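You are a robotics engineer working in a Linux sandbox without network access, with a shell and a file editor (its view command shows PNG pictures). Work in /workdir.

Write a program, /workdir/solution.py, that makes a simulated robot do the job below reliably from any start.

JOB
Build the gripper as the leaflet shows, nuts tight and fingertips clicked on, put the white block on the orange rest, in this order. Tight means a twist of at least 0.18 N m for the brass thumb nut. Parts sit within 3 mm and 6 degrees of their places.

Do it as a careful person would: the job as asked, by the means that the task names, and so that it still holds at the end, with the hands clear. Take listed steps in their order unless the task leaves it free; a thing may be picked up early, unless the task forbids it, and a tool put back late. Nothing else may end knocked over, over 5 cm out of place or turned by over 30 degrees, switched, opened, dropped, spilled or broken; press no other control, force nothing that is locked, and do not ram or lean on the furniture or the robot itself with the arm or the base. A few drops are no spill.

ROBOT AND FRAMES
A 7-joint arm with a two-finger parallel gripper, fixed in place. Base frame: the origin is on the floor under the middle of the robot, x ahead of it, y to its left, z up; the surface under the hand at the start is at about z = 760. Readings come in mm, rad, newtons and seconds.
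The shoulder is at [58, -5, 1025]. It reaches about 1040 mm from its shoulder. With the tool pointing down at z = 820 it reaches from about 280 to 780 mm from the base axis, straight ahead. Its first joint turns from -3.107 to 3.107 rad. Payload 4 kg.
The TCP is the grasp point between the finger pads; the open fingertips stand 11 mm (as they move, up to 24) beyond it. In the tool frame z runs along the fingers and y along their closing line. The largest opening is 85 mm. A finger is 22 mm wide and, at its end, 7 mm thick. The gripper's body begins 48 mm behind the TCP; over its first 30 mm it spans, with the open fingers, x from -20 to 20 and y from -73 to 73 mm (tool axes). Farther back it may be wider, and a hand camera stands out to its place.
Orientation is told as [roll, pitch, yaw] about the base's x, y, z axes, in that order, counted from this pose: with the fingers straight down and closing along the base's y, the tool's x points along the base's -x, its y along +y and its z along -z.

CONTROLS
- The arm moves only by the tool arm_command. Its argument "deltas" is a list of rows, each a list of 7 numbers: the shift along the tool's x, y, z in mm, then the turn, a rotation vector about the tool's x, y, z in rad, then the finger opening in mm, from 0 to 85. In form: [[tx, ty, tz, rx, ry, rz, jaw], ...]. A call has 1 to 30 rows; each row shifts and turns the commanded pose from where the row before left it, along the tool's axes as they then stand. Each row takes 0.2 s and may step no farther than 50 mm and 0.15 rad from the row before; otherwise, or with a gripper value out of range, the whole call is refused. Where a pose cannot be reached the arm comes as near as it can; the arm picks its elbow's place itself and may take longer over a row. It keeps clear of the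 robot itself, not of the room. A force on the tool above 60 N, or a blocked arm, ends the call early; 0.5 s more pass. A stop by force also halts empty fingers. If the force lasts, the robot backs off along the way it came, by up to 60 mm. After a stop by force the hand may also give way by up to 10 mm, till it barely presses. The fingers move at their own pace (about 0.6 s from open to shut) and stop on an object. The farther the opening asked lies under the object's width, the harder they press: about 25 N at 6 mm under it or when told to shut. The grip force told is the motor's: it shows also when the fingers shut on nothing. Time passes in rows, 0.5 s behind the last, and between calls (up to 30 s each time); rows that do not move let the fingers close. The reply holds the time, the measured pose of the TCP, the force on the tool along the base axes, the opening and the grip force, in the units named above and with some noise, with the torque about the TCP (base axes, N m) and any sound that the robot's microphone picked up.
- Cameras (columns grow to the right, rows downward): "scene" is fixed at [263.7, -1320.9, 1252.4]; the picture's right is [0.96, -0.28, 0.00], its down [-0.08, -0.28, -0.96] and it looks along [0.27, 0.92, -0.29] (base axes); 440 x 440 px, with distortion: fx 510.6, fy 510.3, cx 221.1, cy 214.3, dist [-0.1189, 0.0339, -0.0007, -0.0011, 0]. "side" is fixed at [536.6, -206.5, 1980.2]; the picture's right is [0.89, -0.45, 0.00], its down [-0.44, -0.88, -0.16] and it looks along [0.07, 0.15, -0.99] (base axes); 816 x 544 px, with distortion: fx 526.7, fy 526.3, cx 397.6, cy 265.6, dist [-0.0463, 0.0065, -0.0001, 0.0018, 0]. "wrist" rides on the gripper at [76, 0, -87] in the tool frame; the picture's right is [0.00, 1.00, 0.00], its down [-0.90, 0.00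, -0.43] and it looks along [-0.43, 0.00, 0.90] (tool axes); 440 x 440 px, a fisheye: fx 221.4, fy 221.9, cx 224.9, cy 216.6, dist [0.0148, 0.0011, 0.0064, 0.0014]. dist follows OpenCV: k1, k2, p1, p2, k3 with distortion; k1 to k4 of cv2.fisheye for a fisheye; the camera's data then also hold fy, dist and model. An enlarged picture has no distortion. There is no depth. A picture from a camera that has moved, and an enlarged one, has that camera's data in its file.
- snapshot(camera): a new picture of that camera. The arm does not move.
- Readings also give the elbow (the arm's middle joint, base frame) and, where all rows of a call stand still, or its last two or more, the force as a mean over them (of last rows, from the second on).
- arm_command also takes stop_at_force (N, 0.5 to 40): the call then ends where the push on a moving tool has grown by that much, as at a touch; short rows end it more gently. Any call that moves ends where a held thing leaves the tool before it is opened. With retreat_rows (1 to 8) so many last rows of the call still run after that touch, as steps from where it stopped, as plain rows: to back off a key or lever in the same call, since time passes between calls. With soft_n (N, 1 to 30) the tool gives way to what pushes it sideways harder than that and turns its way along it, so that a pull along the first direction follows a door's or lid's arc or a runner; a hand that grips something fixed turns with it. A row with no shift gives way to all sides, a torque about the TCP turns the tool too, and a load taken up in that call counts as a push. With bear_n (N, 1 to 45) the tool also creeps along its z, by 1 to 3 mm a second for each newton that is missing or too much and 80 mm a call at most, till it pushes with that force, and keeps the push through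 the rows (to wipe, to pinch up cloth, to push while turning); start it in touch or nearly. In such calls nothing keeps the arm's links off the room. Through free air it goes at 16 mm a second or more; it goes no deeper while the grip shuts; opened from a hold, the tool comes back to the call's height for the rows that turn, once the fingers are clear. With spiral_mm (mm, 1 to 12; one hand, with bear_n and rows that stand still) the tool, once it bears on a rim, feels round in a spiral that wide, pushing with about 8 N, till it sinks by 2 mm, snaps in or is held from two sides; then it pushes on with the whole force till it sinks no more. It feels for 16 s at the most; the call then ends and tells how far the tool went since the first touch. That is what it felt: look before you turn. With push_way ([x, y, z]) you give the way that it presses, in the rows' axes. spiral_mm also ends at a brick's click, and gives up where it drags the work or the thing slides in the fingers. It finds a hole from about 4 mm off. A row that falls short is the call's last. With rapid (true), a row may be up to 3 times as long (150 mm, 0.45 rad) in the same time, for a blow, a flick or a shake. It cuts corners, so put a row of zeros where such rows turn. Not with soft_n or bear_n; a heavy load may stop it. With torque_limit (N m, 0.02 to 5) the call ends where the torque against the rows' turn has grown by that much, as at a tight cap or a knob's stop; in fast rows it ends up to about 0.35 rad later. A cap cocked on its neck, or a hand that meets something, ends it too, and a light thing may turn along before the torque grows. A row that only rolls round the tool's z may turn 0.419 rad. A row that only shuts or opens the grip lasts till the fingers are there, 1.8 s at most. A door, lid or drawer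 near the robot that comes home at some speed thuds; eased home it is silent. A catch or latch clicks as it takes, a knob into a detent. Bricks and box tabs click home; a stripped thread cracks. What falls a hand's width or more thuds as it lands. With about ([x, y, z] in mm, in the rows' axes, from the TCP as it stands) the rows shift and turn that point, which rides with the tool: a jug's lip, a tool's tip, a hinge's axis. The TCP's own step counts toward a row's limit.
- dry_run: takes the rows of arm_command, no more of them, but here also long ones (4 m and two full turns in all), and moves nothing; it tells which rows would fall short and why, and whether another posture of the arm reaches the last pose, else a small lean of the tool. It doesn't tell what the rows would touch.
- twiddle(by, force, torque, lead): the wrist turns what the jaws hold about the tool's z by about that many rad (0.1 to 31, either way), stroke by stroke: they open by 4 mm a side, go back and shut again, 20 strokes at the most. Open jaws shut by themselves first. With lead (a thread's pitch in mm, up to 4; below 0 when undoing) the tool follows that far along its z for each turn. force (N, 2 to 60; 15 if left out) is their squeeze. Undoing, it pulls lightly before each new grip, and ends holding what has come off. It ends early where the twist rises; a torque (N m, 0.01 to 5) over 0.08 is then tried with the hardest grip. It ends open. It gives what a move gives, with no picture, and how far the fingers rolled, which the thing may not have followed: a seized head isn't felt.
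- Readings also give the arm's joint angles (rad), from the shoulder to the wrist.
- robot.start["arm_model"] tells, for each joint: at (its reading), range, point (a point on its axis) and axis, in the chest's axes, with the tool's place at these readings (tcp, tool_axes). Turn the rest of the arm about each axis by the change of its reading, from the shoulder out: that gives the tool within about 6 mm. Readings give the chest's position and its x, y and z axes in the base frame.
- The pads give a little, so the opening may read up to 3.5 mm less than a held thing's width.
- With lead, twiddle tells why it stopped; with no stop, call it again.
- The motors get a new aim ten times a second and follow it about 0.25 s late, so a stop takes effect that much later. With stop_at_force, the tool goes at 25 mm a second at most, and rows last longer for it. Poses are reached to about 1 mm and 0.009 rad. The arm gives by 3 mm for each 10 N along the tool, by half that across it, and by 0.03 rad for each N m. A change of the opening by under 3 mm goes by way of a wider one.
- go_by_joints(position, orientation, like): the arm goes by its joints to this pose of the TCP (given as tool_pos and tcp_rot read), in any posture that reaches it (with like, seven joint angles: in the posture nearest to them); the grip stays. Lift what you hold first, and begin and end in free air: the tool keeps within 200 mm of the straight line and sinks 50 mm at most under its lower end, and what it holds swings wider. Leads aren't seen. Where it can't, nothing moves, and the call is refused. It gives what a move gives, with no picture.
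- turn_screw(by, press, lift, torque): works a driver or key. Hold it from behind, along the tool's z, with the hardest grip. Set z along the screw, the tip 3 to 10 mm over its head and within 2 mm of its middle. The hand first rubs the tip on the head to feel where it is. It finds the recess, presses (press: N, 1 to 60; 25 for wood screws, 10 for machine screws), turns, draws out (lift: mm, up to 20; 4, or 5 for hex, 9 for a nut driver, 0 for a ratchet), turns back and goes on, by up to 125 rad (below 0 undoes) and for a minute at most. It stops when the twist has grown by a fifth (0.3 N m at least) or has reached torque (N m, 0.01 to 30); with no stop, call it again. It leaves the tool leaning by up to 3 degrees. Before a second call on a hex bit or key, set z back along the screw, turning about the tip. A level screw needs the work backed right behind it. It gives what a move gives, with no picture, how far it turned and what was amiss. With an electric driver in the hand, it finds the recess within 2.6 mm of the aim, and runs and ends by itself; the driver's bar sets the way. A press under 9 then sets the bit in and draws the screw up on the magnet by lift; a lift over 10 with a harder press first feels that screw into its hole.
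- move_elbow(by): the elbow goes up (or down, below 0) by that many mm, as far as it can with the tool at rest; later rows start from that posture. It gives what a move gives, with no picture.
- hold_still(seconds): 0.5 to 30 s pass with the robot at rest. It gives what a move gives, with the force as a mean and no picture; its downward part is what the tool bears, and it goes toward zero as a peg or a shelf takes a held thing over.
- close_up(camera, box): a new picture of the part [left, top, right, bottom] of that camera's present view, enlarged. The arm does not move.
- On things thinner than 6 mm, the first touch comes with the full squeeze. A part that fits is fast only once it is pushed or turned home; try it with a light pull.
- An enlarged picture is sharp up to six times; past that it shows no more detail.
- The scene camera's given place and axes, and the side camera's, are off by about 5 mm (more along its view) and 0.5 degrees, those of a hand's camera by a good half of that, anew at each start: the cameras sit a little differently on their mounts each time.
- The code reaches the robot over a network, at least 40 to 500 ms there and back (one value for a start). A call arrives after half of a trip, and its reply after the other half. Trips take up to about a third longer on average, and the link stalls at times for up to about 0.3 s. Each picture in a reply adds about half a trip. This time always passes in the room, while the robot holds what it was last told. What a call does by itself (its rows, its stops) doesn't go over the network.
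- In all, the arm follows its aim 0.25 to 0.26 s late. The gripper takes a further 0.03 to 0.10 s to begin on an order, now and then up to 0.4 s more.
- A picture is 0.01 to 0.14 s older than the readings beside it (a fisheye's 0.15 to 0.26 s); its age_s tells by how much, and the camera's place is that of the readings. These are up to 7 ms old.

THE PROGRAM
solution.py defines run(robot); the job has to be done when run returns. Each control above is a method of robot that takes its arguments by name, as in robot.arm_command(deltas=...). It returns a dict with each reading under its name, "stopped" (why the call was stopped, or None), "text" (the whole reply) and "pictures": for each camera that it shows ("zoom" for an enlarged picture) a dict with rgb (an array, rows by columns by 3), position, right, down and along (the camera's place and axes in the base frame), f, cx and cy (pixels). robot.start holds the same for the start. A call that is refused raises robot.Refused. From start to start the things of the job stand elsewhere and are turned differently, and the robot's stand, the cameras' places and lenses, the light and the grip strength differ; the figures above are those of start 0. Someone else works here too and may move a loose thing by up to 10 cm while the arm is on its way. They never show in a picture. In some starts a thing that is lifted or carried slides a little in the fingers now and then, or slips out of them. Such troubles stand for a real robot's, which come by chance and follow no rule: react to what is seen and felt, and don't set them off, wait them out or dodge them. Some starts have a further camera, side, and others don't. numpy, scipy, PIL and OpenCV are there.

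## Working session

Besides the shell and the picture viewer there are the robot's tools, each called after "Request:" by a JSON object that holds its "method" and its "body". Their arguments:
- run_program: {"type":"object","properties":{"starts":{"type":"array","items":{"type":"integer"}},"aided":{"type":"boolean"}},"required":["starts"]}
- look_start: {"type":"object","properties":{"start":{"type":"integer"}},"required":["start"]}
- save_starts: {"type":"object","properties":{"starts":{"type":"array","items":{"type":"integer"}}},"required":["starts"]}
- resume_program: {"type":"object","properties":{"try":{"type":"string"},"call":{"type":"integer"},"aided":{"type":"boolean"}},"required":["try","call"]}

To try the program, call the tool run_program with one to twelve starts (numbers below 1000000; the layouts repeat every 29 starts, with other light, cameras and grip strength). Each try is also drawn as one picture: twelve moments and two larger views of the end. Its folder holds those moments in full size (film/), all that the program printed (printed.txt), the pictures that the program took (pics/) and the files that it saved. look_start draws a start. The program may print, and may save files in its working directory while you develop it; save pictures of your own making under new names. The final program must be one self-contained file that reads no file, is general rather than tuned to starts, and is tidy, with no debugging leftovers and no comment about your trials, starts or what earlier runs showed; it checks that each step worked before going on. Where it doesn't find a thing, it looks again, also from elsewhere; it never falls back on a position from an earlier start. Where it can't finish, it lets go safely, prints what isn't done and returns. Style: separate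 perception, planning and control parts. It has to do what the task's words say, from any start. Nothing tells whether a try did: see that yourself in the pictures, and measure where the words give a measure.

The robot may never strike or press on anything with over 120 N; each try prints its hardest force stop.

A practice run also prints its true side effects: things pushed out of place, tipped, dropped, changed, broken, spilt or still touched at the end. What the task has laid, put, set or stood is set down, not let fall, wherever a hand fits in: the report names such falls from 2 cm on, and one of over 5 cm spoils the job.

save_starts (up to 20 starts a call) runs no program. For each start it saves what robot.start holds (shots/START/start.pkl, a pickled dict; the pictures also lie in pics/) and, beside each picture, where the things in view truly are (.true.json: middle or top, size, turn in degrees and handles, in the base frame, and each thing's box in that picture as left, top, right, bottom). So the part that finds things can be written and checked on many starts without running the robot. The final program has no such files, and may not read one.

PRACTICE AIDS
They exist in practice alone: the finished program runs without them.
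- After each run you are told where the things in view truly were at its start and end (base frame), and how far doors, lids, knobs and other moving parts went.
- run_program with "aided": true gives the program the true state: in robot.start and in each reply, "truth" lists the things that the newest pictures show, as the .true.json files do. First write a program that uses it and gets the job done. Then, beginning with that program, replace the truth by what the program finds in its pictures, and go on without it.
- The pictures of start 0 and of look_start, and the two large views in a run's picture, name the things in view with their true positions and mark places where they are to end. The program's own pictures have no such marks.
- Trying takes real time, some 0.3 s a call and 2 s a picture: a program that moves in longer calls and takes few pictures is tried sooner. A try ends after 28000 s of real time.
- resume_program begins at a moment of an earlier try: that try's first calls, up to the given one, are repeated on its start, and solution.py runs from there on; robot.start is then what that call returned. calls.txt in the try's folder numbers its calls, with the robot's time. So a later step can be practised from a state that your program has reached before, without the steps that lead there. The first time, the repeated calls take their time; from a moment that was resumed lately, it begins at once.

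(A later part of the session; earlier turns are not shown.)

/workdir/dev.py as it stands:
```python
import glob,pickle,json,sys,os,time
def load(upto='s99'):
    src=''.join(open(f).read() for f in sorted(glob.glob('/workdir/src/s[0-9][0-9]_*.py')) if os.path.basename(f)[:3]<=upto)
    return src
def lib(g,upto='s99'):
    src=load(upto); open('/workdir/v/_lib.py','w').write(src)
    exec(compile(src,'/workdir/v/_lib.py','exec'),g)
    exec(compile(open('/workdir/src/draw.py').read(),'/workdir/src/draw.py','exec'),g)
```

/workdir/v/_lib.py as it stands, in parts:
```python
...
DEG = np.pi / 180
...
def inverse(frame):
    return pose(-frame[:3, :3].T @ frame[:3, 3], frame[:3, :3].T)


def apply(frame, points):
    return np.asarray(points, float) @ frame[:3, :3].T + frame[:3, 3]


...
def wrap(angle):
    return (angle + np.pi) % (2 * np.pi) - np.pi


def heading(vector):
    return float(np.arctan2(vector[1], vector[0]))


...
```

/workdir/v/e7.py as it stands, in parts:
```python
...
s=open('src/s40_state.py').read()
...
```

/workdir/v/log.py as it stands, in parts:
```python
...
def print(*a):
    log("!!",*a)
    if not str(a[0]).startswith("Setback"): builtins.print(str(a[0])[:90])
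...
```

View /workdir/runs/030_start43/film.png

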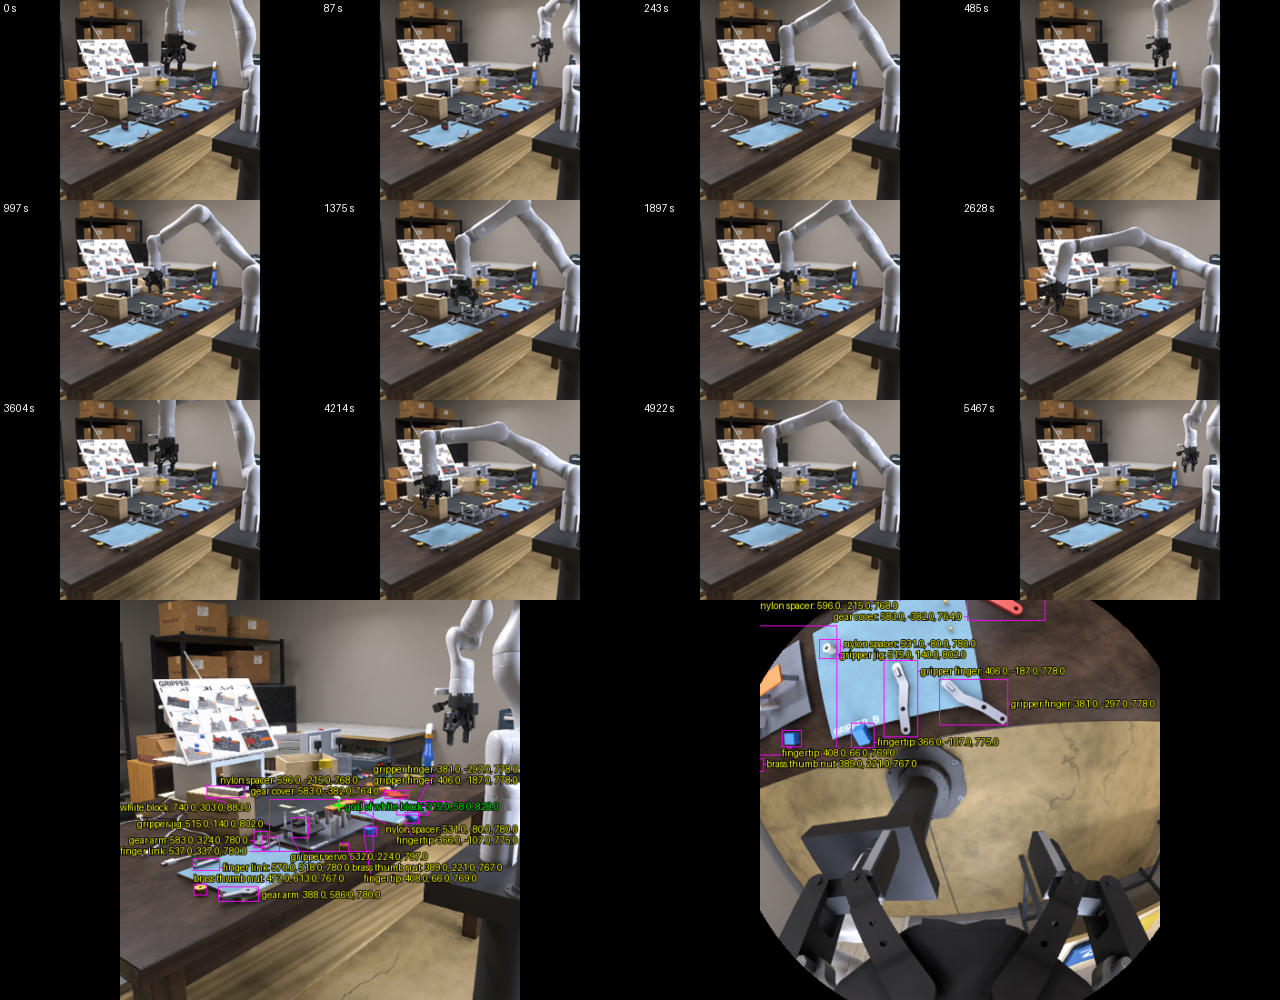

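```bash
cd /workdir; cat src/s25_bench.py; grep -h -o "\[array.*" runs/030_*/log.txt runs/029_*/log.txt runs/028_*/log.txt | uniq | tr '\n' ' '
```

```text
# ======================================================================================
# Perception: the jig and the camera's mount
# ======================================================================================

def lens_pixels(picture, points):
    """Where points show in a whole (distorted) picture."""
    local = apply(inverse(camera_pose(picture)), np.atleast_2d(points))
    dist, off_axis = np.asarray(picture["dist"], float), np.maximum(np.hypot(local[:, 0], local[:, 1]), 1e-9)
    if picture["model"] == "fisheye":
        angle = np.arctan2(off_axis, local[:, 2])
        spread = angle * np.polyval(np.r_[dist[::-1], 1], angle ** 2)
    else:
        slope = off_axis / np.maximum(local[:, 2], 1e-3)
        spread = slope * np.polyval([dist[4], dist[1], dist[0], 1], np.minimum(slope ** 2, 2.0))
    scale = np.array([picture["f"], picture["fy"]]) * (spread / off_axis)[:, None]
    return np.array([picture["cx"], picture["cy"]]) + scale * local[:, :2]


class Chart:
    """A level, rectangular piece of the room, divided into square cells."""

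    def __init__(self, frame, half_x, half_y, cell):
        self.frame, self.half, self.cell = frame, np.array([half_x, half_y], float), cell
        columns, rows = np.meshgrid(*(np.arange(int(2 * half / cell) + 1) for half in self.half))
        self.points = self.places(np.dstack([columns, rows]))

    def places(self, cells):
        flat = np.asarray(cells, float) * self.cell - self.half
        return apply(self.frame, np.concatenate([flat, np.zeros_like(flat[..., :1])], axis=-1))

    def cells(self, points):
        return (apply(inverse(self.frame), points)[..., :2] + self.half) / self.cell

    def painted(self, rgb, project):
        """The chart in the colours of a picture (black outside it), given how points map to its pixels."""
        pixels = project(self.points.reshape(-1, 3)).reshape(*self.points.shape[:2], 2)
        pixels = np.clip(pixels, -10, 5000).astype(np.float32)
        return cv2.remap(np.ascontiguousarray(rgb), pixels[..., 0], pixels[..., 1], cv2.INTER_LINEAR)

    def rectangles(self, mask):
        """The mask's patches as (frame with x along the longer side, length, width, fill)."""
        found = []
        for contour in cv2.findContours(mask.astype(np.uint8), cv2.RETR_EXTERNAL, cv2.CHAIN_APPROX_SIMPLE)[0]:
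            if len(contour) < 4:
                continue
            corners = self.places(cv2.boxPoints(cv2.minAreaRect(contour)))
            sides = sorted([corners[1] - corners[0], corners[2] - corners[1]], key=length)
            fill = cv2.contourArea(contour) * self.cell ** 2 / max(length(sides[0]) * length(sides[1]), 1.0)
            found.append((flat_pose(*corners.mean(0), heading(sides[1])),
                          length(sides[1]) + self.cell, length(sides[0]) + self.cell, fill))
        return found


def hue_saturation_value(rgb):
    """Hue in degrees, saturation and value from 0 to 1."""
    return cv2.split(cv2.cvtColor(rgb.astype(np.float32) / 255, cv2.COLOR_RGB2HSV))


def opened(mask, size):
    """A mask without what is thinner than a size."""
    return cv2.morphologyEx(mask.astype(np.uint8), cv2.MORPH_OPEN, np.ones((size, size), np.uint8))


def orange_rests(rgb, project, table_z):
    """Where a picture shows something like the orange rest: (misfit, frame), best first."""
    chart = Chart(flat_pose(300, 0, table_z + DECK_Z), 550, 850, 2.0)
    hue, saturation, value = hue_saturation_value(chart.painted(rgb, project))
    found = []
    for least_saturation in (0.55, 0.35):
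        orange = (hue > 10) & (hue < 45) & (saturation > least_saturation) & (value > 0.45)
        for frame, long_side, short_side, fill in chart.rectangles(orange):
            misfit = abs(long_side - REST_SIZE[0]) / 20 + abs(short_side - REST_SIZE[1]) / 14 + max(0, 0.8 - fill) * 5
            if misfit < 2:
                found.append((misfit + 0.55 - least_saturation, frame))
    return sorted(found, key=lambda entry: entry[0])


def level_springs(hold_height):
    """Springs for fit_pose that keep a thing level, and maybe at its height."""
    return np.diag([0, 0, 1e5 if hold_height else 0, 1e9, 1e9, 0])


def fit_jig_roughly(views, rest):
    """The jig's pose and its support, from where the orange rest seems to be."""
    fits = []
    for yaw in (0, np.pi):
        guess = rest @ flat_pose(0, 0, 0, yaw) @ pose(-REST_MIDDLE)
        for offset in ((0, 0, 0), (12, 0, 0), (-12, 0, 0), (0, 12, 0), (0, -12, 0)):
            frame = fit_pose(views, JIG, guess @ pose(offset), 12, springs=level_springs(False), rounds=12)
            fits.append((support(views, JIG, frame), frame))
            if fits[-1][0] > 0.45:
                return fits[-1]
    return max(fits, key=lambda fit: fit[0])


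def guess_mount(views, jig):
    """A first guess of the camera's true seat on the hand, and of the jig's pose, from where each picture has it."""
    rows, shifts = [0.05 * np.eye(6)[3:]], [np.zeros(3)]
    for view in views:
        view.frame = view.told
        fits = [fit_pose([view], JIG, shifted(jig, offset), 9, springs=np.diag([0, 0, 0, 1e9, 1e9, 1e7]), rounds=12)
                for offset in (0 * X, 7 * X, -7 * X, 7 * Y, -7 * Y)]
        best = max(fits, key=partial(support, [view], JIG))
        trust = support([view], JIG, best) ** 2
        rows.append(trust * np.c_[np.eye(3), -view.told[:3, :3]])
        shifts.append(trust * (best[:3, 3] - jig[:3, 3]))
    step = np.linalg.lstsq(np.vstack(rows), np.concatenate(shifts), rcond=None)[0]
    return pose(step[3:]), shifted(jig, step[:3])


def calibrate(views, mount, jig, hold_height):
    """Fits the camera's true seat on the hand, and the jig's pose, to pictures from several sides."""
    springs = np.diag(np.r_[np.diag(level_springs(hold_height)), [2.0] * 3, [5e5] * 3])
    for reach in (14, 12, 10, 8, 6, 5, 4, 3, 2.5, 2, 2, 2):
        rows, offsets, weights = [], [], []
        for view in views:
            view.frame = view.told @ mount
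            matches = match_edges(view, JIG, jig, reach, limit=1200)
            if matches is None:
                continue
            pull = pixel_pull(view, matches)
            camera_pull, local = pull @ view.frame[:3, :3], apply(inverse(view.frame), matches.points)
            rows.append(np.c_[pull, np.cross(matches.points - jig[:3, 3], pull),
                              -camera_pull, -np.cross(local, camera_pull)])
            offsets.append(matches.offsets)
            weights.append(matches.weights * matches.strength ** 2)
        strain = np.r_[np.zeros(6), mount[:3, 3], turn_vector(mount)]
        step = robust_step(np.vstack(rows), np.concatenate(offsets), np.concatenate(weights),
                           0.6 * reach, springs, strain)
        jig = shifted(turned_about(jig, step[3:6], jig[:3, 3]), step[:3])
        mount = mount @ pose(step[6:9], turn(step[9:]))
    for view in views:
        view.frame = view.told @ mount
    return mount, jig

[array([ 196. ,   72. ,  229.1])] [array([ 196. ,   76. ,  229.9])] [array([ 270. ,  120. ,  230.2])] [array([ 196.1,   73.6,  230.1])] [array([ 197.8,   80.3,  229.7])] [array([ 192. ,   74. ,  231.8])] [array([ 192. ,   74. ,  231.1])] [array([ 270.,  120.,  229.])] [array([ 196. ,   76. ,  228.7])] [array([ 198.3,   80.6,  229.1])] [array([ 196. ,   74. ,  231.5])] [array([ 192. ,   72. ,  230.6])] [array([ 196. ,   74. ,  230.6])] [array([ 192. ,   72. ,  230.5])] [array([ 192. ,   74. ,  230.5])] [array([ 196. ,   74. ,  226.3])] [array([ 196. ,   76. ,  230.2])] [array([ 196. ,   78. ,  229.9])] [array([ 192. ,   76. ,  230.7])] [array([ 192. ,   72. ,  230.7])] [array([ 196. ,   72. ,  229.8])] [array([ 196. ,   78. ,  229.8])] [array([ 192. ,   72. ,  231.3])] [array([ 196. ,   72. ,  230.2])] 
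```

```bash
cd /workdir; cat src/s30_find.py
```

```text
# ======================================================================================
# Perception: finding the loose parts
# ======================================================================================

EDGE_BINS, TEMPLATE_POINTS = 12, 48
Sighting = namedtuple("Sighting", "kind frame grade evidence")


class Ground:
    """The table, and the boards and boxes that lie on it as (solid, frame)."""

    def __init__(self, table_z):
        self.table_z, self.slabs = table_z, []

    def height(self, points, margin=0.0):
        heights = np.full(np.shape(points)[:-1], self.table_z)
        for solid, frame in self.slabs:
            over = np.all(np.abs(apply(inverse(frame), points)[..., :2]) < solid.high[:2] + margin, axis=-1)
            heights = np.where(over, np.maximum(heights, frame[2, 3] + solid.high[2]), heights)
        return heights

    def gap(self, points, margin=0.0):
        return float(np.min(points[:, 2] - self.height(points, margin)))


def sphere_points(count):
    z = 1 - 2 * (np.arange(count) + 0.5) / count
    around = np.arange(count) * np.pi * (3 - np.sqrt(5))
    return np.c_[np.sqrt(1 - z * z) * np.cos(around), np.sqrt(1 - z * z) * np.sin(around), z]


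VIEW_DIRECTIONS = sphere_points(240)


def fair_weights(places, normals, weights, near):
    """Weights for edge points in a picture such that edges which fall together count once,
    and such that all sides of the outline count about alike, however short they are."""
    offsets = places[:, None] - places
    crowd = (dot(offsets, offsets) < near ** 2) & (np.abs(normals @ normals.T) > 0.8)
    once = weights / crowd.sum(1)
    outward = normals * np.where(dot(normals, places - places.mean(0)) < 0, -1, 1)[:, None]
    alike = (outward @ outward.T > 0.92) @ once
    return once, once / (alike + 0.06 * once.sum())


@lru_cache(maxsize=None)
def template_points(solid):
    """For each of the view directions, a fixed number of the edge points that show from there."""
    table = []
    for direction in VIEW_DIRECTIONS:
        index, outline = solid.edges_seen_from(solid.centre + 300 * direction)
        axes = axes_along(direction, X)[:, :2]
        normals = unit(np.cross(solid.tangents[index], direction) @ axes)
        weights = solid.weights[index] * np.where(outline, 1.0, 0.6)
        weights = np.cumsum(fair_weights(solid.points[index] @ axes, normals, weights, 2.6)[1])
        shares = (np.arange(TEMPLATE_POINTS) + 0.5) / TEMPLATE_POINTS
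        table.append(index[np.searchsorted(weights, shares * weights[-1])])
    return np.array(table)


@lru_cache(maxsize=None)
def attitudes(kind, spacing_degrees, anyhow):
    """The rotations in which a part may lie, with the height of its middle over its lowest point."""
    solid, ups = kind.solid, []
    depth = solid.centre - solid.corners
    for up in np.vstack([Z, Y, -Y, X, -X, -Z, sphere_points(1500)]):
        is_new = not ups or np.max(kind.twins @ up @ np.transpose(ups)) < np.cos(spacing_degrees * DEG)
        if is_new and np.max(depth @ up) < np.max(depth[:, 2]) + 12 and (anyhow or kind.is_usual(up)):
            ups.append(up)
    yaws = np.linspace(0, 2 * np.pi, 4 * int(max(0.3 * solid.radius, 5)), endpoint=False)
    rotations = np.array([turn(Z * yaw) @ turn(shortest_turn(up, Z)) for up in ups for yaw in yaws])
    return rotations, np.max(rotations[:, 2] @ depth.T, axis=1)


def colour_classes(rgb):
    """For each colour of parts, which pixels could have it."""
    hue, saturation, value = hue_saturation_value(rgb)
    brownish_or_bluish = ((hue > 8) & (hue < 50) & (value < 0.6)) | ((hue > 180) & (hue < 212))
    pale = saturation < np.where(brownish_or_bluish, 0.17, 0.3)
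    red = ((hue < 11) | (hue > 335)) & (saturation > 0.25) & (value > 0.2)
    brass = (hue > 29) & (hue < 70) & (saturation > 0.45)
    return {"grey": pale, "white": pale & (value > 0.35), "red": red,
            "brass": brass | ((value > 0.9) & (hue < 100)),
            "blue": (hue > 198) & (hue < 235) & (saturation > 0.38),
            "dark": (pale & (value < 0.6)) | red | brass}


def turn_apart(kind, a, b):
    """The angle between two rotations of a part, given its symmetry."""
    return np.arccos(np.clip((np.max(np.einsum("ij,kij->k", a.T @ b, kind.twins)) - 1) / 2, -1, 1))


class Scan:
    """A picture laid flat on a level chart, for finding parts by their colours and outlines."""

    BORDER = 90

    def __init__(self, view, middle, half):
        self.view, self.chart = view, Chart(pose(middle), half, half, 1.0)
        self.known = view.shows(view.project(self.chart.points), 1)
        smooth = cv2.GaussianBlur(view.rgb, (0, 0), max(0.3, 0.4 / view.pixel_size(middle)))
        self.rgb = self.chart.painted(smooth, view.project)
        self.explained = np.zeros(self.known.shape, np.uint8)

    def flattened(self, points):
        """The chart's cells in which points show."""
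        eye = self.view.eye
        return self.chart.cells(eye + (points - eye) * (self.chart.frame[2, 3] - eye[2]) / (points - eye)[..., 2:])

    def explain(self, things):
        """Leaves the edges of known things, given as (solid, frame), out of the search."""
        for solid, frame in things:
            points = apply(frame, solid.points[solid.edges_seen_from(apply(inverse(frame), self.view.eye))[0]])
            for cell in np.rint(self.flattened(points[~self.view.blocked(points)])).astype(int):
                cv2.circle(self.explained, tuple(map(int, cell)), 2, 1, -1)

    @cached_property
    def responses(self):
        """For each direction, how clear an edge across it runs through or near each cell."""
        smooth = cv2.GaussianBlur(self.rgb.astype(np.float32), (0, 0), 0.7)
        by_x, by_y = cv2.Sobel(smooth, -1, 1, 0, scale=0.125), cv2.Sobel(smooth, -1, 0, 1, scale=0.125)
        xx, yy, xy = (by_x * by_x).mean(2), (by_y * by_y).mean(2), (by_x * by_y).mean(2)
        contrast = np.maximum(np.sqrt(xx + yy) - 0.5, 0) / (cv2.blur(smooth.mean(2), (5, 5)) + 40)
        contrast *= cv2.erode(self.known.astype(np.uint8), np.ones((7, 7), np.uint8)) * (1 - self.explained)
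        peak = contrast / np.maximum(cv2.dilate(contrast, np.ones((3, 3), np.uint8)), 1e-6)
        strength, doubled = peak ** 2 * contrast / (contrast + 0.02), np.arctan2(2 * xy, xx - yy)
        layers = []
        for angle in np.arange(EDGE_BINS) * 2 * np.pi / EDGE_BINS:
            layer = strength * np.maximum(np.cos(doubled - angle), 0) ** 2
            layers.append(sum(cv2.dilate(layer, cv2.getStructuringElement(cv2.MORPH_ELLIPSE, (size, size)))
                              for size in (3, 5, 7)) / 3)
        border = (0, 0), (self.BORDER, self.BORDER), (self.BORDER, self.BORDER)
        return np.pad((255 * np.array(layers)).astype(np.uint8), border)

    @cached_property
    def seeds(self):
        """For each colour of parts, the cells where the middle of such a part could show."""
        filled = np.where(self.known[..., None], self.rgb, np.median(self.rgb[self.known], axis=0).astype(np.uint8))
        usual = cv2.medianBlur(filled, 71).astype(int)
        change = filled - usual
        odd = np.abs(change).max(2) + 1.5 * np.ptp(change, axis=2) > 14 + 0.12 * usual.max(2)
        colour, bright = colour_classes(self.rgb), self.rgb.max(2)

        def patches(mask, least_width, margin):
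            discs = [cv2.getStructuringElement(cv2.MORPH_ELLIPSE, (size, size))
                     for size in (least_width, least_width + 2 * margin)]
            return cv2.dilate(cv2.erode(mask.astype(np.uint8), discs[0]), discs[1]) > 0

        marks = (colour["red"] | colour["brass"]) & odd & (bright > 70)
        return {"grey": patches(odd & colour["grey"] & (bright > 50), 7, 1),
                "white": patches(odd & colour["white"] & (bright > 140), 4, 3),
                "brass": patches(odd & colour["brass"] & (bright > 70), 6, 3),
                "blue": patches(odd & colour["blue"], 9, 0),
                "red": patches(colour["red"] & (bright > 90), 29, -6),
                "dark": (patches(odd & colour["dark"] & (bright < 140), 11, 2)
                         | patches(marks, 3, 16) & patches(colour["dark"], 11, 0) & ~patches(marks, 15, 4))}

    def search(self, kind, cells, floor_z, spacing_degrees, anyhow, keep):
        """The best distinct poses of a part whose middle shows in one of the cells, as (score, frame)."""
        solid, eye = kind.solid, self.view.eye
        rotations, heights = attitudes(kind, spacing_degrees, anyhow)

        def middles(cell, z):
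            ray = self.chart.places(cell) - eye
            return eye + ray * (np.asarray(z)[..., None] - eye[2]) / ray[2]

        centres = middles(cells.mean(0), floor_z + heights)
        facing = np.einsum("nji,nj->ni", rotations, eye - centres) @ VIEW_DIRECTIONS.T
        index = template_points(solid)[np.argmax(facing, axis=1)]
        points = centres[:, None] + (solid.points[index] - solid.centre) @ rotations.transpose(0, 2, 1)
        flat = self.flattened(points)
        along = self.flattened(points + solid.tangents[index] @ rotations.transpose(0, 2, 1)) - flat
        bins = np.rint(np.arctan2(-along[..., 0], along[..., 1]) * EDGE_BINS / np.pi).astype(np.int32) % EDGE_BINS
        offsets = np.clip(np.rint(flat - cells.mean(0)), -self.BORDER, self.BORDER).astype(np.int32) + self.BORDER
        rows, columns = self.responses.shape[1:]
        places = (bins * rows + offsets[..., 1]) * columns + offsets[..., 0]
        scores = np.zeros((len(rotations), len(cells)), np.uint16)
        for place in places.T:
            scores += self.responses.ravel()[place[:, None] + cells[:, 1] * columns + cells[:, 0]]
        found = []
        for best in np.argsort(scores.max(1))[::-1][:40 * keep]:
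            rotation, cell = rotations[best], np.argmax(scores[best])
            if all(turn_apart(kind, rotation, other[:3, :3]) > 1.4 * spacing_degrees * DEG for _, other in found):
                place = middles(cells[cell], floor_z + heights[best]) - rotation @ solid.centre
                found.append((scores[best, cell] / (255 * TEMPLATE_POINTS), pose(place, rotation)))
                if len(found) == keep:
                    break
        return found


def middle_of(kind, frame):
    return apply(frame, kind.solid.centre)


def misfit(kind, frame, goal):
    """How far a part is from a goal, as a share of what the job allows (3 mm and 6 degrees)."""
    askew = turn_apart(kind, frame[:3, :3], goal[:3, :3])
    if kind.is_round:
        askew = min(angle_between(frame[:3, :3] @ twin[:, 2], goal[:3, 2]) for twin in kind.twins)
    return max(length(middle_of(kind, frame) - middle_of(kind, goal)) / 3, askew / (6 * DEG))


def colour_grade(view, kind, frame):
    """How well (0 to 1) a part's outline is filled with its colour, and holds that colour in."""
    points = apply(frame, kind.solid.skin)
    pixels, size = view.project(points), view.pixel_size(middle_of(kind, frame))
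    shown = view.shows(pixels[::3]) & ~view.blocked(points[::3])
    if shown.sum() < 10:
        return 0.0
    inside = sample(view.rgb, pixels[::3][shown][None])
    coloured = colour_classes(inside)[kind.colour][0]
    corner = pixels.min(0) - 10 / size
    cells = np.rint((pixels - corner) * size).astype(int)
    mask = np.ones(cells.max(0) + 11, np.uint8)
    mask[cells[:, 0], cells[:, 1]] = 0
    ring = corner + np.argwhere(np.abs(cv2.distanceTransform(mask, cv2.DIST_L2, 3) - 4) < 0.6) / size
    outside = sample(view.rgb, ring[None])[0].astype(float)
    own = np.median(inside[0], axis=0)
    leak = np.mean(np.abs(outside - own).max(1) + np.ptp(outside - own, axis=1) < 6 + 0.08 * own.max())
    return min(1.0, 0.25 + coloured.mean()) * min(1.0, 0.2 + shown.mean()) * np.clip(1.1 - 2 * leak, 0.5, 1)


def edge_grade(view, kind, frame):
    """How well (0 to 1) a picture bears out a part's edges, and how much edge there is to see."""
    matches = match_edges(view, kind.solid, frame, 2.4, limit=300)
    if matches is None:
        return 0.0, 0.0
    near = 2.6 / view.pixel_size(middle_of(kind, frame))
    once, fair = fair_weights(matches.pixels, matches.normals, matches.weights, near)
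    hits = matches.strength * np.exp(-0.5 * (matches.offsets / 1.2) ** 2)
    return np.average(hits, weights=fair), 5.2 * once.sum()


def judged(views, kind, frame, by_colour=True):
    """A sighting: how well the pictures bear out its edges and colour, and how much edge it explains."""
    grades, edges = np.transpose([edge_grade(view, kind, frame) for view in views])
    grade = np.mean(grades * [colour_grade(view, kind, frame) if by_colour else 1.0 for view in views])
    return Sighting(kind, frame, grade, (grade - 0.3) * edges.mean())


def fit_on_ground(view, kind, frame, ground):
    """A part's pose from one picture: how far away it is follows from its lying on the ground."""
    for reach, rounds in ((4.0, 5), (2.5, 4)):
        ray = middle_of(kind, frame) - view.eye
        drop = np.clip(ground.gap(apply(frame, kind.solid.corners), -2), -12, 12)
        frame = shifted(frame, -ray * drop / ray[2])
        frame = fit_pose([view], kind.solid, frame, reach, springs=np.diag([0, 0, 10, 0, 0, 0]), rounds=rounds)
    return frame


def overlap(a, b):
    """Whether two sightings claim the same room, and so cannot both be true."""
    if length(middle_of(a.kind, a.frame) - middle_of(b.kind, b.frame)) > a.kind.solid.radius + b.kind.solid.radius:
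        return False
    small, large = sorted((a, b), key=lambda sighting: sighting.kind.solid.radius)
    points = [apply(sighting.frame, sighting.kind.solid.skin)[:, :2] for sighting in (small, large)]
    return np.mean(cKDTree(points[1]).query(points[0][::5])[0] < 2.5) > 0.4


def distinct(sightings):
    kept = []
    for sighting in sorted(sightings, key=lambda sighting: -sighting.evidence):
        if not any(overlap(sighting, other) for other in kept):
            kept.append(sighting)
    return kept


def find_parts(scan, kinds, ground, allowed, tumbled):
    """Sightings of loose parts in the allowed cells of a wide picture's scan. Tumbled kinds may lie anyhow."""
    sightings = []
    for kind in kinds:
        cells = np.argwhere((scan.seeds[kind.colour] & scan.known & allowed)[::3, ::3])[:, ::-1] * 3
        groups, guesses = cells[:, 0] // 45 * 100 + cells[:, 1] // 45, []
        for group in np.unique(groups):
            some = cells[groups == group]
            floor_z = min(ground.height(scan.chart.places(some)).mean(), ground.table_z + 10)
            guesses += scan.search(kind, some, floor_z, 28, kind in tumbled, keep=2)
        tried = []
        for score, frame in sorted(guesses, key=lambda guess: -guess[0]):
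            rivals = [other for other, place in tried if length(place - middle_of(kind, frame)) < kind.solid.radius]
            if score > 0.36 and len(rivals) < 3 and score > 0.85 * max(rivals, default=0):
                tried.append((score, middle_of(kind, frame)))
                sighting = judged([scan.view], kind, fit_on_ground(scan.view, kind, frame, ground))
                if sighting.grade > 0.3:
                    sightings.append(sighting)
    return distinct(sightings)


def settled(views, kind, frame, ground):
    """The best sighting near a pose. A part that may well lie flat on one of its sides is taken to."""
    solid = kind.solid
    free = judged(views, kind, fit_pose(views, solid, frame, 1.5, rounds=5))
    up = free.frame[2, :3]
    sides = [Z, -Z] + ([unit(up * (1, 1, 0))] if kind.is_round else [X, -X, Y, -Y])
    side = max(sides, key=lambda side: side @ up)
    if angle_between(side, up) > 25 * DEG:
        return free
    level = turned_about(free.frame, shortest_turn(free.frame[:3, :3] @ side, Z), middle_of(kind, free.frame))
    level = fit_pose(views, solid, level, 2.5, springs=level_springs(False), rounds=7)
    gap = ground.gap(apply(level, solid.corners), -1)
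    if abs(gap) < 2.5:
        level = fit_pose(views, solid, shifted(level, -Z * gap), 1.0, springs=level_springs(True), rounds=4)
    level = judged(views, kind, level)
    return level if level.grade > free.grade - (0.07 if abs(gap) < 2.5 else 0.0) else free


def line_darkness(views, frame, line, normals, across):
    """How much darker a line on a part is than what lies a step across it, or None where it does not show."""
    profiles = []
    lines = apply(frame, line + np.linspace(-2, 2, 17)[:, None, None] * across)
    for view in views:
        facing = (dot(normals @ frame[:3, :3].T, unit(view.eye - lines[8])) > 0.25) & ~view.blocked(lines[8])
        if facing.any():
            profiles.append(np.log(sample(view.rgb, view.project(lines[:, facing])).mean(2) + 10))
    if not profiles:
        return None
    profile = np.hstack(profiles).mean(1)
    return float(np.max(np.minimum(profile[:-8], profile[8:]) - profile[4:-4]))


def right_way_up(views, frame):
    """A fingertip's outline is the same upside down, but it has a slot below and a groove near its top."""
    places, directions = spread_along(rectangle(-15, 15, -10.85, 10.85), 0.5)

    def likelihood(option):
        groove = line_darkness(views, option, at_height(places, GROOVE_Z), np.cross(at_height(directions, 0), Z), Z)
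        slot = line_darkness(views, option, np.linspace(-5 * X, 5 * X, 20), -Z, 4.5 * Y)
        return (groove or 0.0) + (0.0 if slot is None else min(slot, 0.3) - 0.12)

    return max(frame, turned_about(frame, frame[:3, 0] * np.pi, middle_of(FINGERTIP, frame)), key=likelihood)


def identify(views, kinds, near, ground, tumbled=()):
    """The sighting that best explains close pictures of the spot near a point."""
    guesses, floor_z = [], float(ground.height(near))
    for view in views:
        scan = Scan(view, near, max(kind.solid.radius for kind in kinds) + 25)
        cells = np.argwhere(np.linalg.norm(scan.chart.points - near, axis=2)[::2, ::2] < 15)[:, ::-1] * 2
        for kind in kinds:
            found = scan.search(kind, cells, floor_z, 16, kind in tumbled, keep=5)
            guesses += [(score, kind, frame, view) for score, frame in found]
    guesses.sort(key=lambda guess: -guess[0] * guess[1].solid.radius ** 0.2)

    def fitted(kind, guess):
        sighting = judged(views, kind, fit_pose(views, kind.solid, guess, 5.0, rounds=10))
        afloat = abs(ground.gap(apply(sighting.frame, kind.solid.corners), -1))
        return sighting._replace(evidence=sighting.evidence * np.clip(1.1 - afloat / 25, 0.6, 1))

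    best = max((fitted(kind, fit_on_ground(view, kind, frame, ground)) for _, kind, frame, view in guesses[:12]),
               key=lambda sighting: sighting.evidence)
    if best.kind in tumbled:
        waist = best.kind.pinches[0].frame
        overturned = fitted(best.kind, best.frame @ waist @ pose(rotation=turn(X * np.pi)) @ inverse(waist))
        best = max(best, overturned, key=lambda sighting: sighting.evidence)
    best = settled(views, best.kind, best.frame, ground)
    return best._replace(frame=right_way_up(views, best.frame)) if best.kind is FINGERTIP else best


def find_mats(views, jig):
    """The blue mats at the two ends of the jig, as (solid, frame)."""
    chart = Chart(jig @ pose(Z * MAT.high[2]), 700, 350, 3.0)
    colours = [hue_saturation_value(chart.painted(view.rgb, view.project)) for view in views]
    beside_jig, mats = np.abs(apply(inverse(jig), chart.points)[..., 0]) > JIG.high[0] + 6, {}
    for least in (0.14, 0.19, 0.25):
        blue = beside_jig & np.any([(hue > 180) & (hue < 216) & (saturation > least) & (value > 0.35)
                                    for hue, saturation, value in colours], axis=0)
        for patch, long_side, short_side, _ in chart.rectangles(opened(blue, 13)):
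            x, y, _ = apply(inverse(jig), patch[:3, 3])
            if long_side * short_side > 0.6 * 4 * MAT.high[0] * MAT.high[1] and abs(y) < 150:
                for way_x, way_y, yaw in itertools.product((1, -1), (1, -1), (0, np.pi / 2)):
                    spare = np.array([long_side, short_side]) / 2 - np.abs(turn(Z * yaw) @ MAT.high)[:2]
                    guess = patch @ flat_pose(*spare * (way_x, way_y), -MAT.high[2], yaw)
                    mats.setdefault(x > 0, []).append(fit_pose(views, MAT, guess, 12, springs=level_springs(True)))
    return [(MAT, max(frames, key=partial(support, views, MAT, tolerance=2.0))) for frames in mats.values()]


def find_block(view, table_z):
    """The best sighting of the white block in a wide picture, at whatever height it lies, or None."""
    chart = Chart(pose(view.ground_point(table_z)), 330, 330, 1.5)
    _, saturation, value = hue_saturation_value(chart.painted(view.rgb, view.project))
    white = opened((saturation < 0.15) & (value > 0.6), 9)
    size, sightings = BLOCK.solid.high - BLOCK.solid.low, []
    for patch, long_side, short_side, fill in chart.rectangles(white):
        for top in table_z + size[2] + np.arange(0, 200, 15):
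            scale = (view.eye[2] - top) / (view.eye[2] - table_z)
            spare = size[0] - scale * long_side
            if fill > 0.8 and 0.9 < scale * short_side / size[1] < 1.35 and -14 < spare < 55:
                middle = view.eye + scale * (patch[:3, 3] - view.eye) - Z * size[2]
                for end in (-1, 1) if spare > 8 else (0,):
                    guess = pose(middle + end * spare / 2 * patch[:3, 0], patch[:3, :3])
                    sightings.append(judged([view], BLOCK, fit_pose([view], BLOCK.solid, guess, 5,
                                                                    springs=level_springs(False))))
    return max(sightings, key=lambda sighting: sighting.grade, default=None)


def find_carton(view, block, table_z):
    """The box on which the block lies, as (solid, frame); a generous one if its outline is unclear."""
    chart = Chart(block, 220, 160, 2.0)
    hue, saturation, value = hue_saturation_value(chart.painted(view.rgb, view.project))
    light = (value > 0.5) & (((hue > 20) & (hue < 55) & (saturation < 0.6)) | (saturation < 0.15))
    frame, size = block, (270, 120)
    for patch, *sides, fill in chart.rectangles(opened(light, 9)):
        is_under_block = np.all(2 * np.abs(apply(inverse(patch), block[:3, 3])[:2]) < sides)
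        if fill > 0.8 and sides[1] < 150 and is_under_block:
            frame, size = patch, sides
    height = block[2, 3] - table_z
    return slab_shape(*size, height), shifted(frame, -Z * height)


def find_in_hand(view, kind, expected):
    """Where a held part is: about where it is expected, unless it has clearly sunk or pitched between the pads."""
    axes, pivot = view.tool[:3, :3], apply(view.tool, 18 * Z)
    at_pads = block_diag(axes.T, axes.T)
    at_pads[:3, 3:] = axes.T @ np.cross(pivot - middle_of(kind, expected), np.eye(3))

    def fitted(guess, sink_spring, pitch_spring):
        springs = at_pads.T @ np.diag([12, 40, sink_spring, 3e4, pitch_spring, 1.5e4]) @ at_pads
        return judged([view], kind, fit_pose([view], kind.solid, guess, 2.0, springs=springs), by_colour=False)

    kept = fitted(expected, 12, 1.5e4)
    slid = max((fitted(shifted(turned_about(expected, axes[:, 1] * pitch, pivot), -sink * way_out(view.tool)), 2, 1e3)
                for sink in (1, 3.5, 6, 8.5) for pitch in (0, -0.1, 0.1)), key=lambda sighting: sighting.grade)
    return slid if slid.grade > kept.grade + 0.07 else kept


def find_on_seat(views, kind, seat):
    """Where a part is that should be seated: level and fully down, unless the pictures clearly show otherwise."""
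    def fitted(height, springs):
        frame = fit_pose(views, kind.solid, shifted(seat, height * Z), 3.5, springs=springs, rounds=12)
        return judged(views, kind, frame, by_colour=False)

    down = fitted(0, level_springs(True))
    raised = max((fitted(height, np.diag([0, 0, 0, 2e3, 2e3, 0])) for height in (0, 3, 6, 10, 14, 19, 25)),
                 key=lambda sighting: sighting.grade)
    return raised if raised.grade > down.grade + 0.08 else down
```

```bash
cd /workdir; cat > v/n2.py <<'E'
from vw import *
for run in sorted(glob.glob('/workdir/runs/0[23][089]_*')):
    try: S=pickle.load(open(run+'/state0.pkl','rb'))
    except Exception: continue
    blk=[s for s in S['examined'] if s[0]=='white block']
    c=[(h,f) for h,f in S['slabs'] if h is not None]
    if blk and c:
        h,f=c[0]; b=blk[0][1]; r=inverse(f)@b
        print(os.path.basename(run),2*h[:2],r[:2,3],'%.1f'%(wrap(2*heading(r[:3,0]))/2/DEG),'jig',apply(inverse(S['jig']),f[:3,3]),'%.0f'%(wrap(2*heading((inverse(S['jig'])@f)[:3,0]))/2/DEG))
E
./py v/n2.py; ./py v/vw.py 030_start43 14r 15r 16r 030_start39:14r 030_start39:15r 030_start39:16r
```

```text
029_start0 [196.  74.] [-21.   2.] 0.0 jig [-130.8  322.     0. ] -85
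029_start1 [192.  72.] [-19.   1.] 0.0 jig [-134.9  248.1    0. ] 80
029_start17 [192.  74.] [-19.   2.] 0.0 jig [-127.6  214.3    0. ] 87
029_start2 [196.  74.] [-21.   2.] 0.0 jig [-225.   284.5    0. ] -79
029_start26 [196.  76.] [-21.   3.] 0.0 jig [-123.   371.2    0. ] -82
029_start27 [196.  78.] [-21.   4.] -0.0 jig [-149.8  283.5    0. ] 88
029_start28 [192.  76.] [-19.   3.] 0.0 jig [-126.4  256.1   -0. ] 75
029_start3 [192.  72.] [-19.   1.] 0.0 jig [-130.4  251.7    0. ] -75
029_start5 [196.  72.] [-21.   1.] 0.0 jig [-129.9  229.8    0. ] -86
029_start6 [196.  78.] [-21.   2.] 0.0 jig [-131.   257.6    0. ] 86
029_start7 [192.  72.] [-19.   1.] 0.0 jig [-142.2  274.7    0. ] 87
029_start9 [196.  72.] [-21.   1.] 0.0 jig [-139.5  249.9    0. ] 74
030_start33 [196.  72.] [-21.   1.] 0.0 jig [-135.3  275.9    0. ] -76
030_start35 [196.  76.] [-21.   3.] 0.0 jig [-129.8  257.8    0. ] 86
030_start37 [270. 120.] [-0.  0.] 0.0 jig [-187.8  207.1    0. ] -74
030_start40 [197.8  80.3] [-29.9  -5.8] 10.1 jig [-145.1  234.5    0. ] -84
030_start41 [192.  74.] [-19.   2.] 0.0 jig [-135.5  292.     0. ] 88
030_start42 [192.  74.] [-19.   2.] 0.0 jig [-157.3  279.     0. ] 84
030_start43 [270. 120.] [0. 0.] 0.0 jig [-163.   224.5    0. ] -83
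030_start44 [196.  76.] [-21.   3.] 0.0 jig [-126.   304.9    0. ] -82
030_start45 [198.3  80.6] [30.2 -1.1] 1.7 jig [-133.5  312.4    0. ] -87
030_start46 [196.  74.] [-21.   2.] 0.0 jig [-127.4  216.3    0. ] 87
030_start47 [192.  72.] [-19.   1.] 0.0 jig [-166.5  228.     0. ] -72
```

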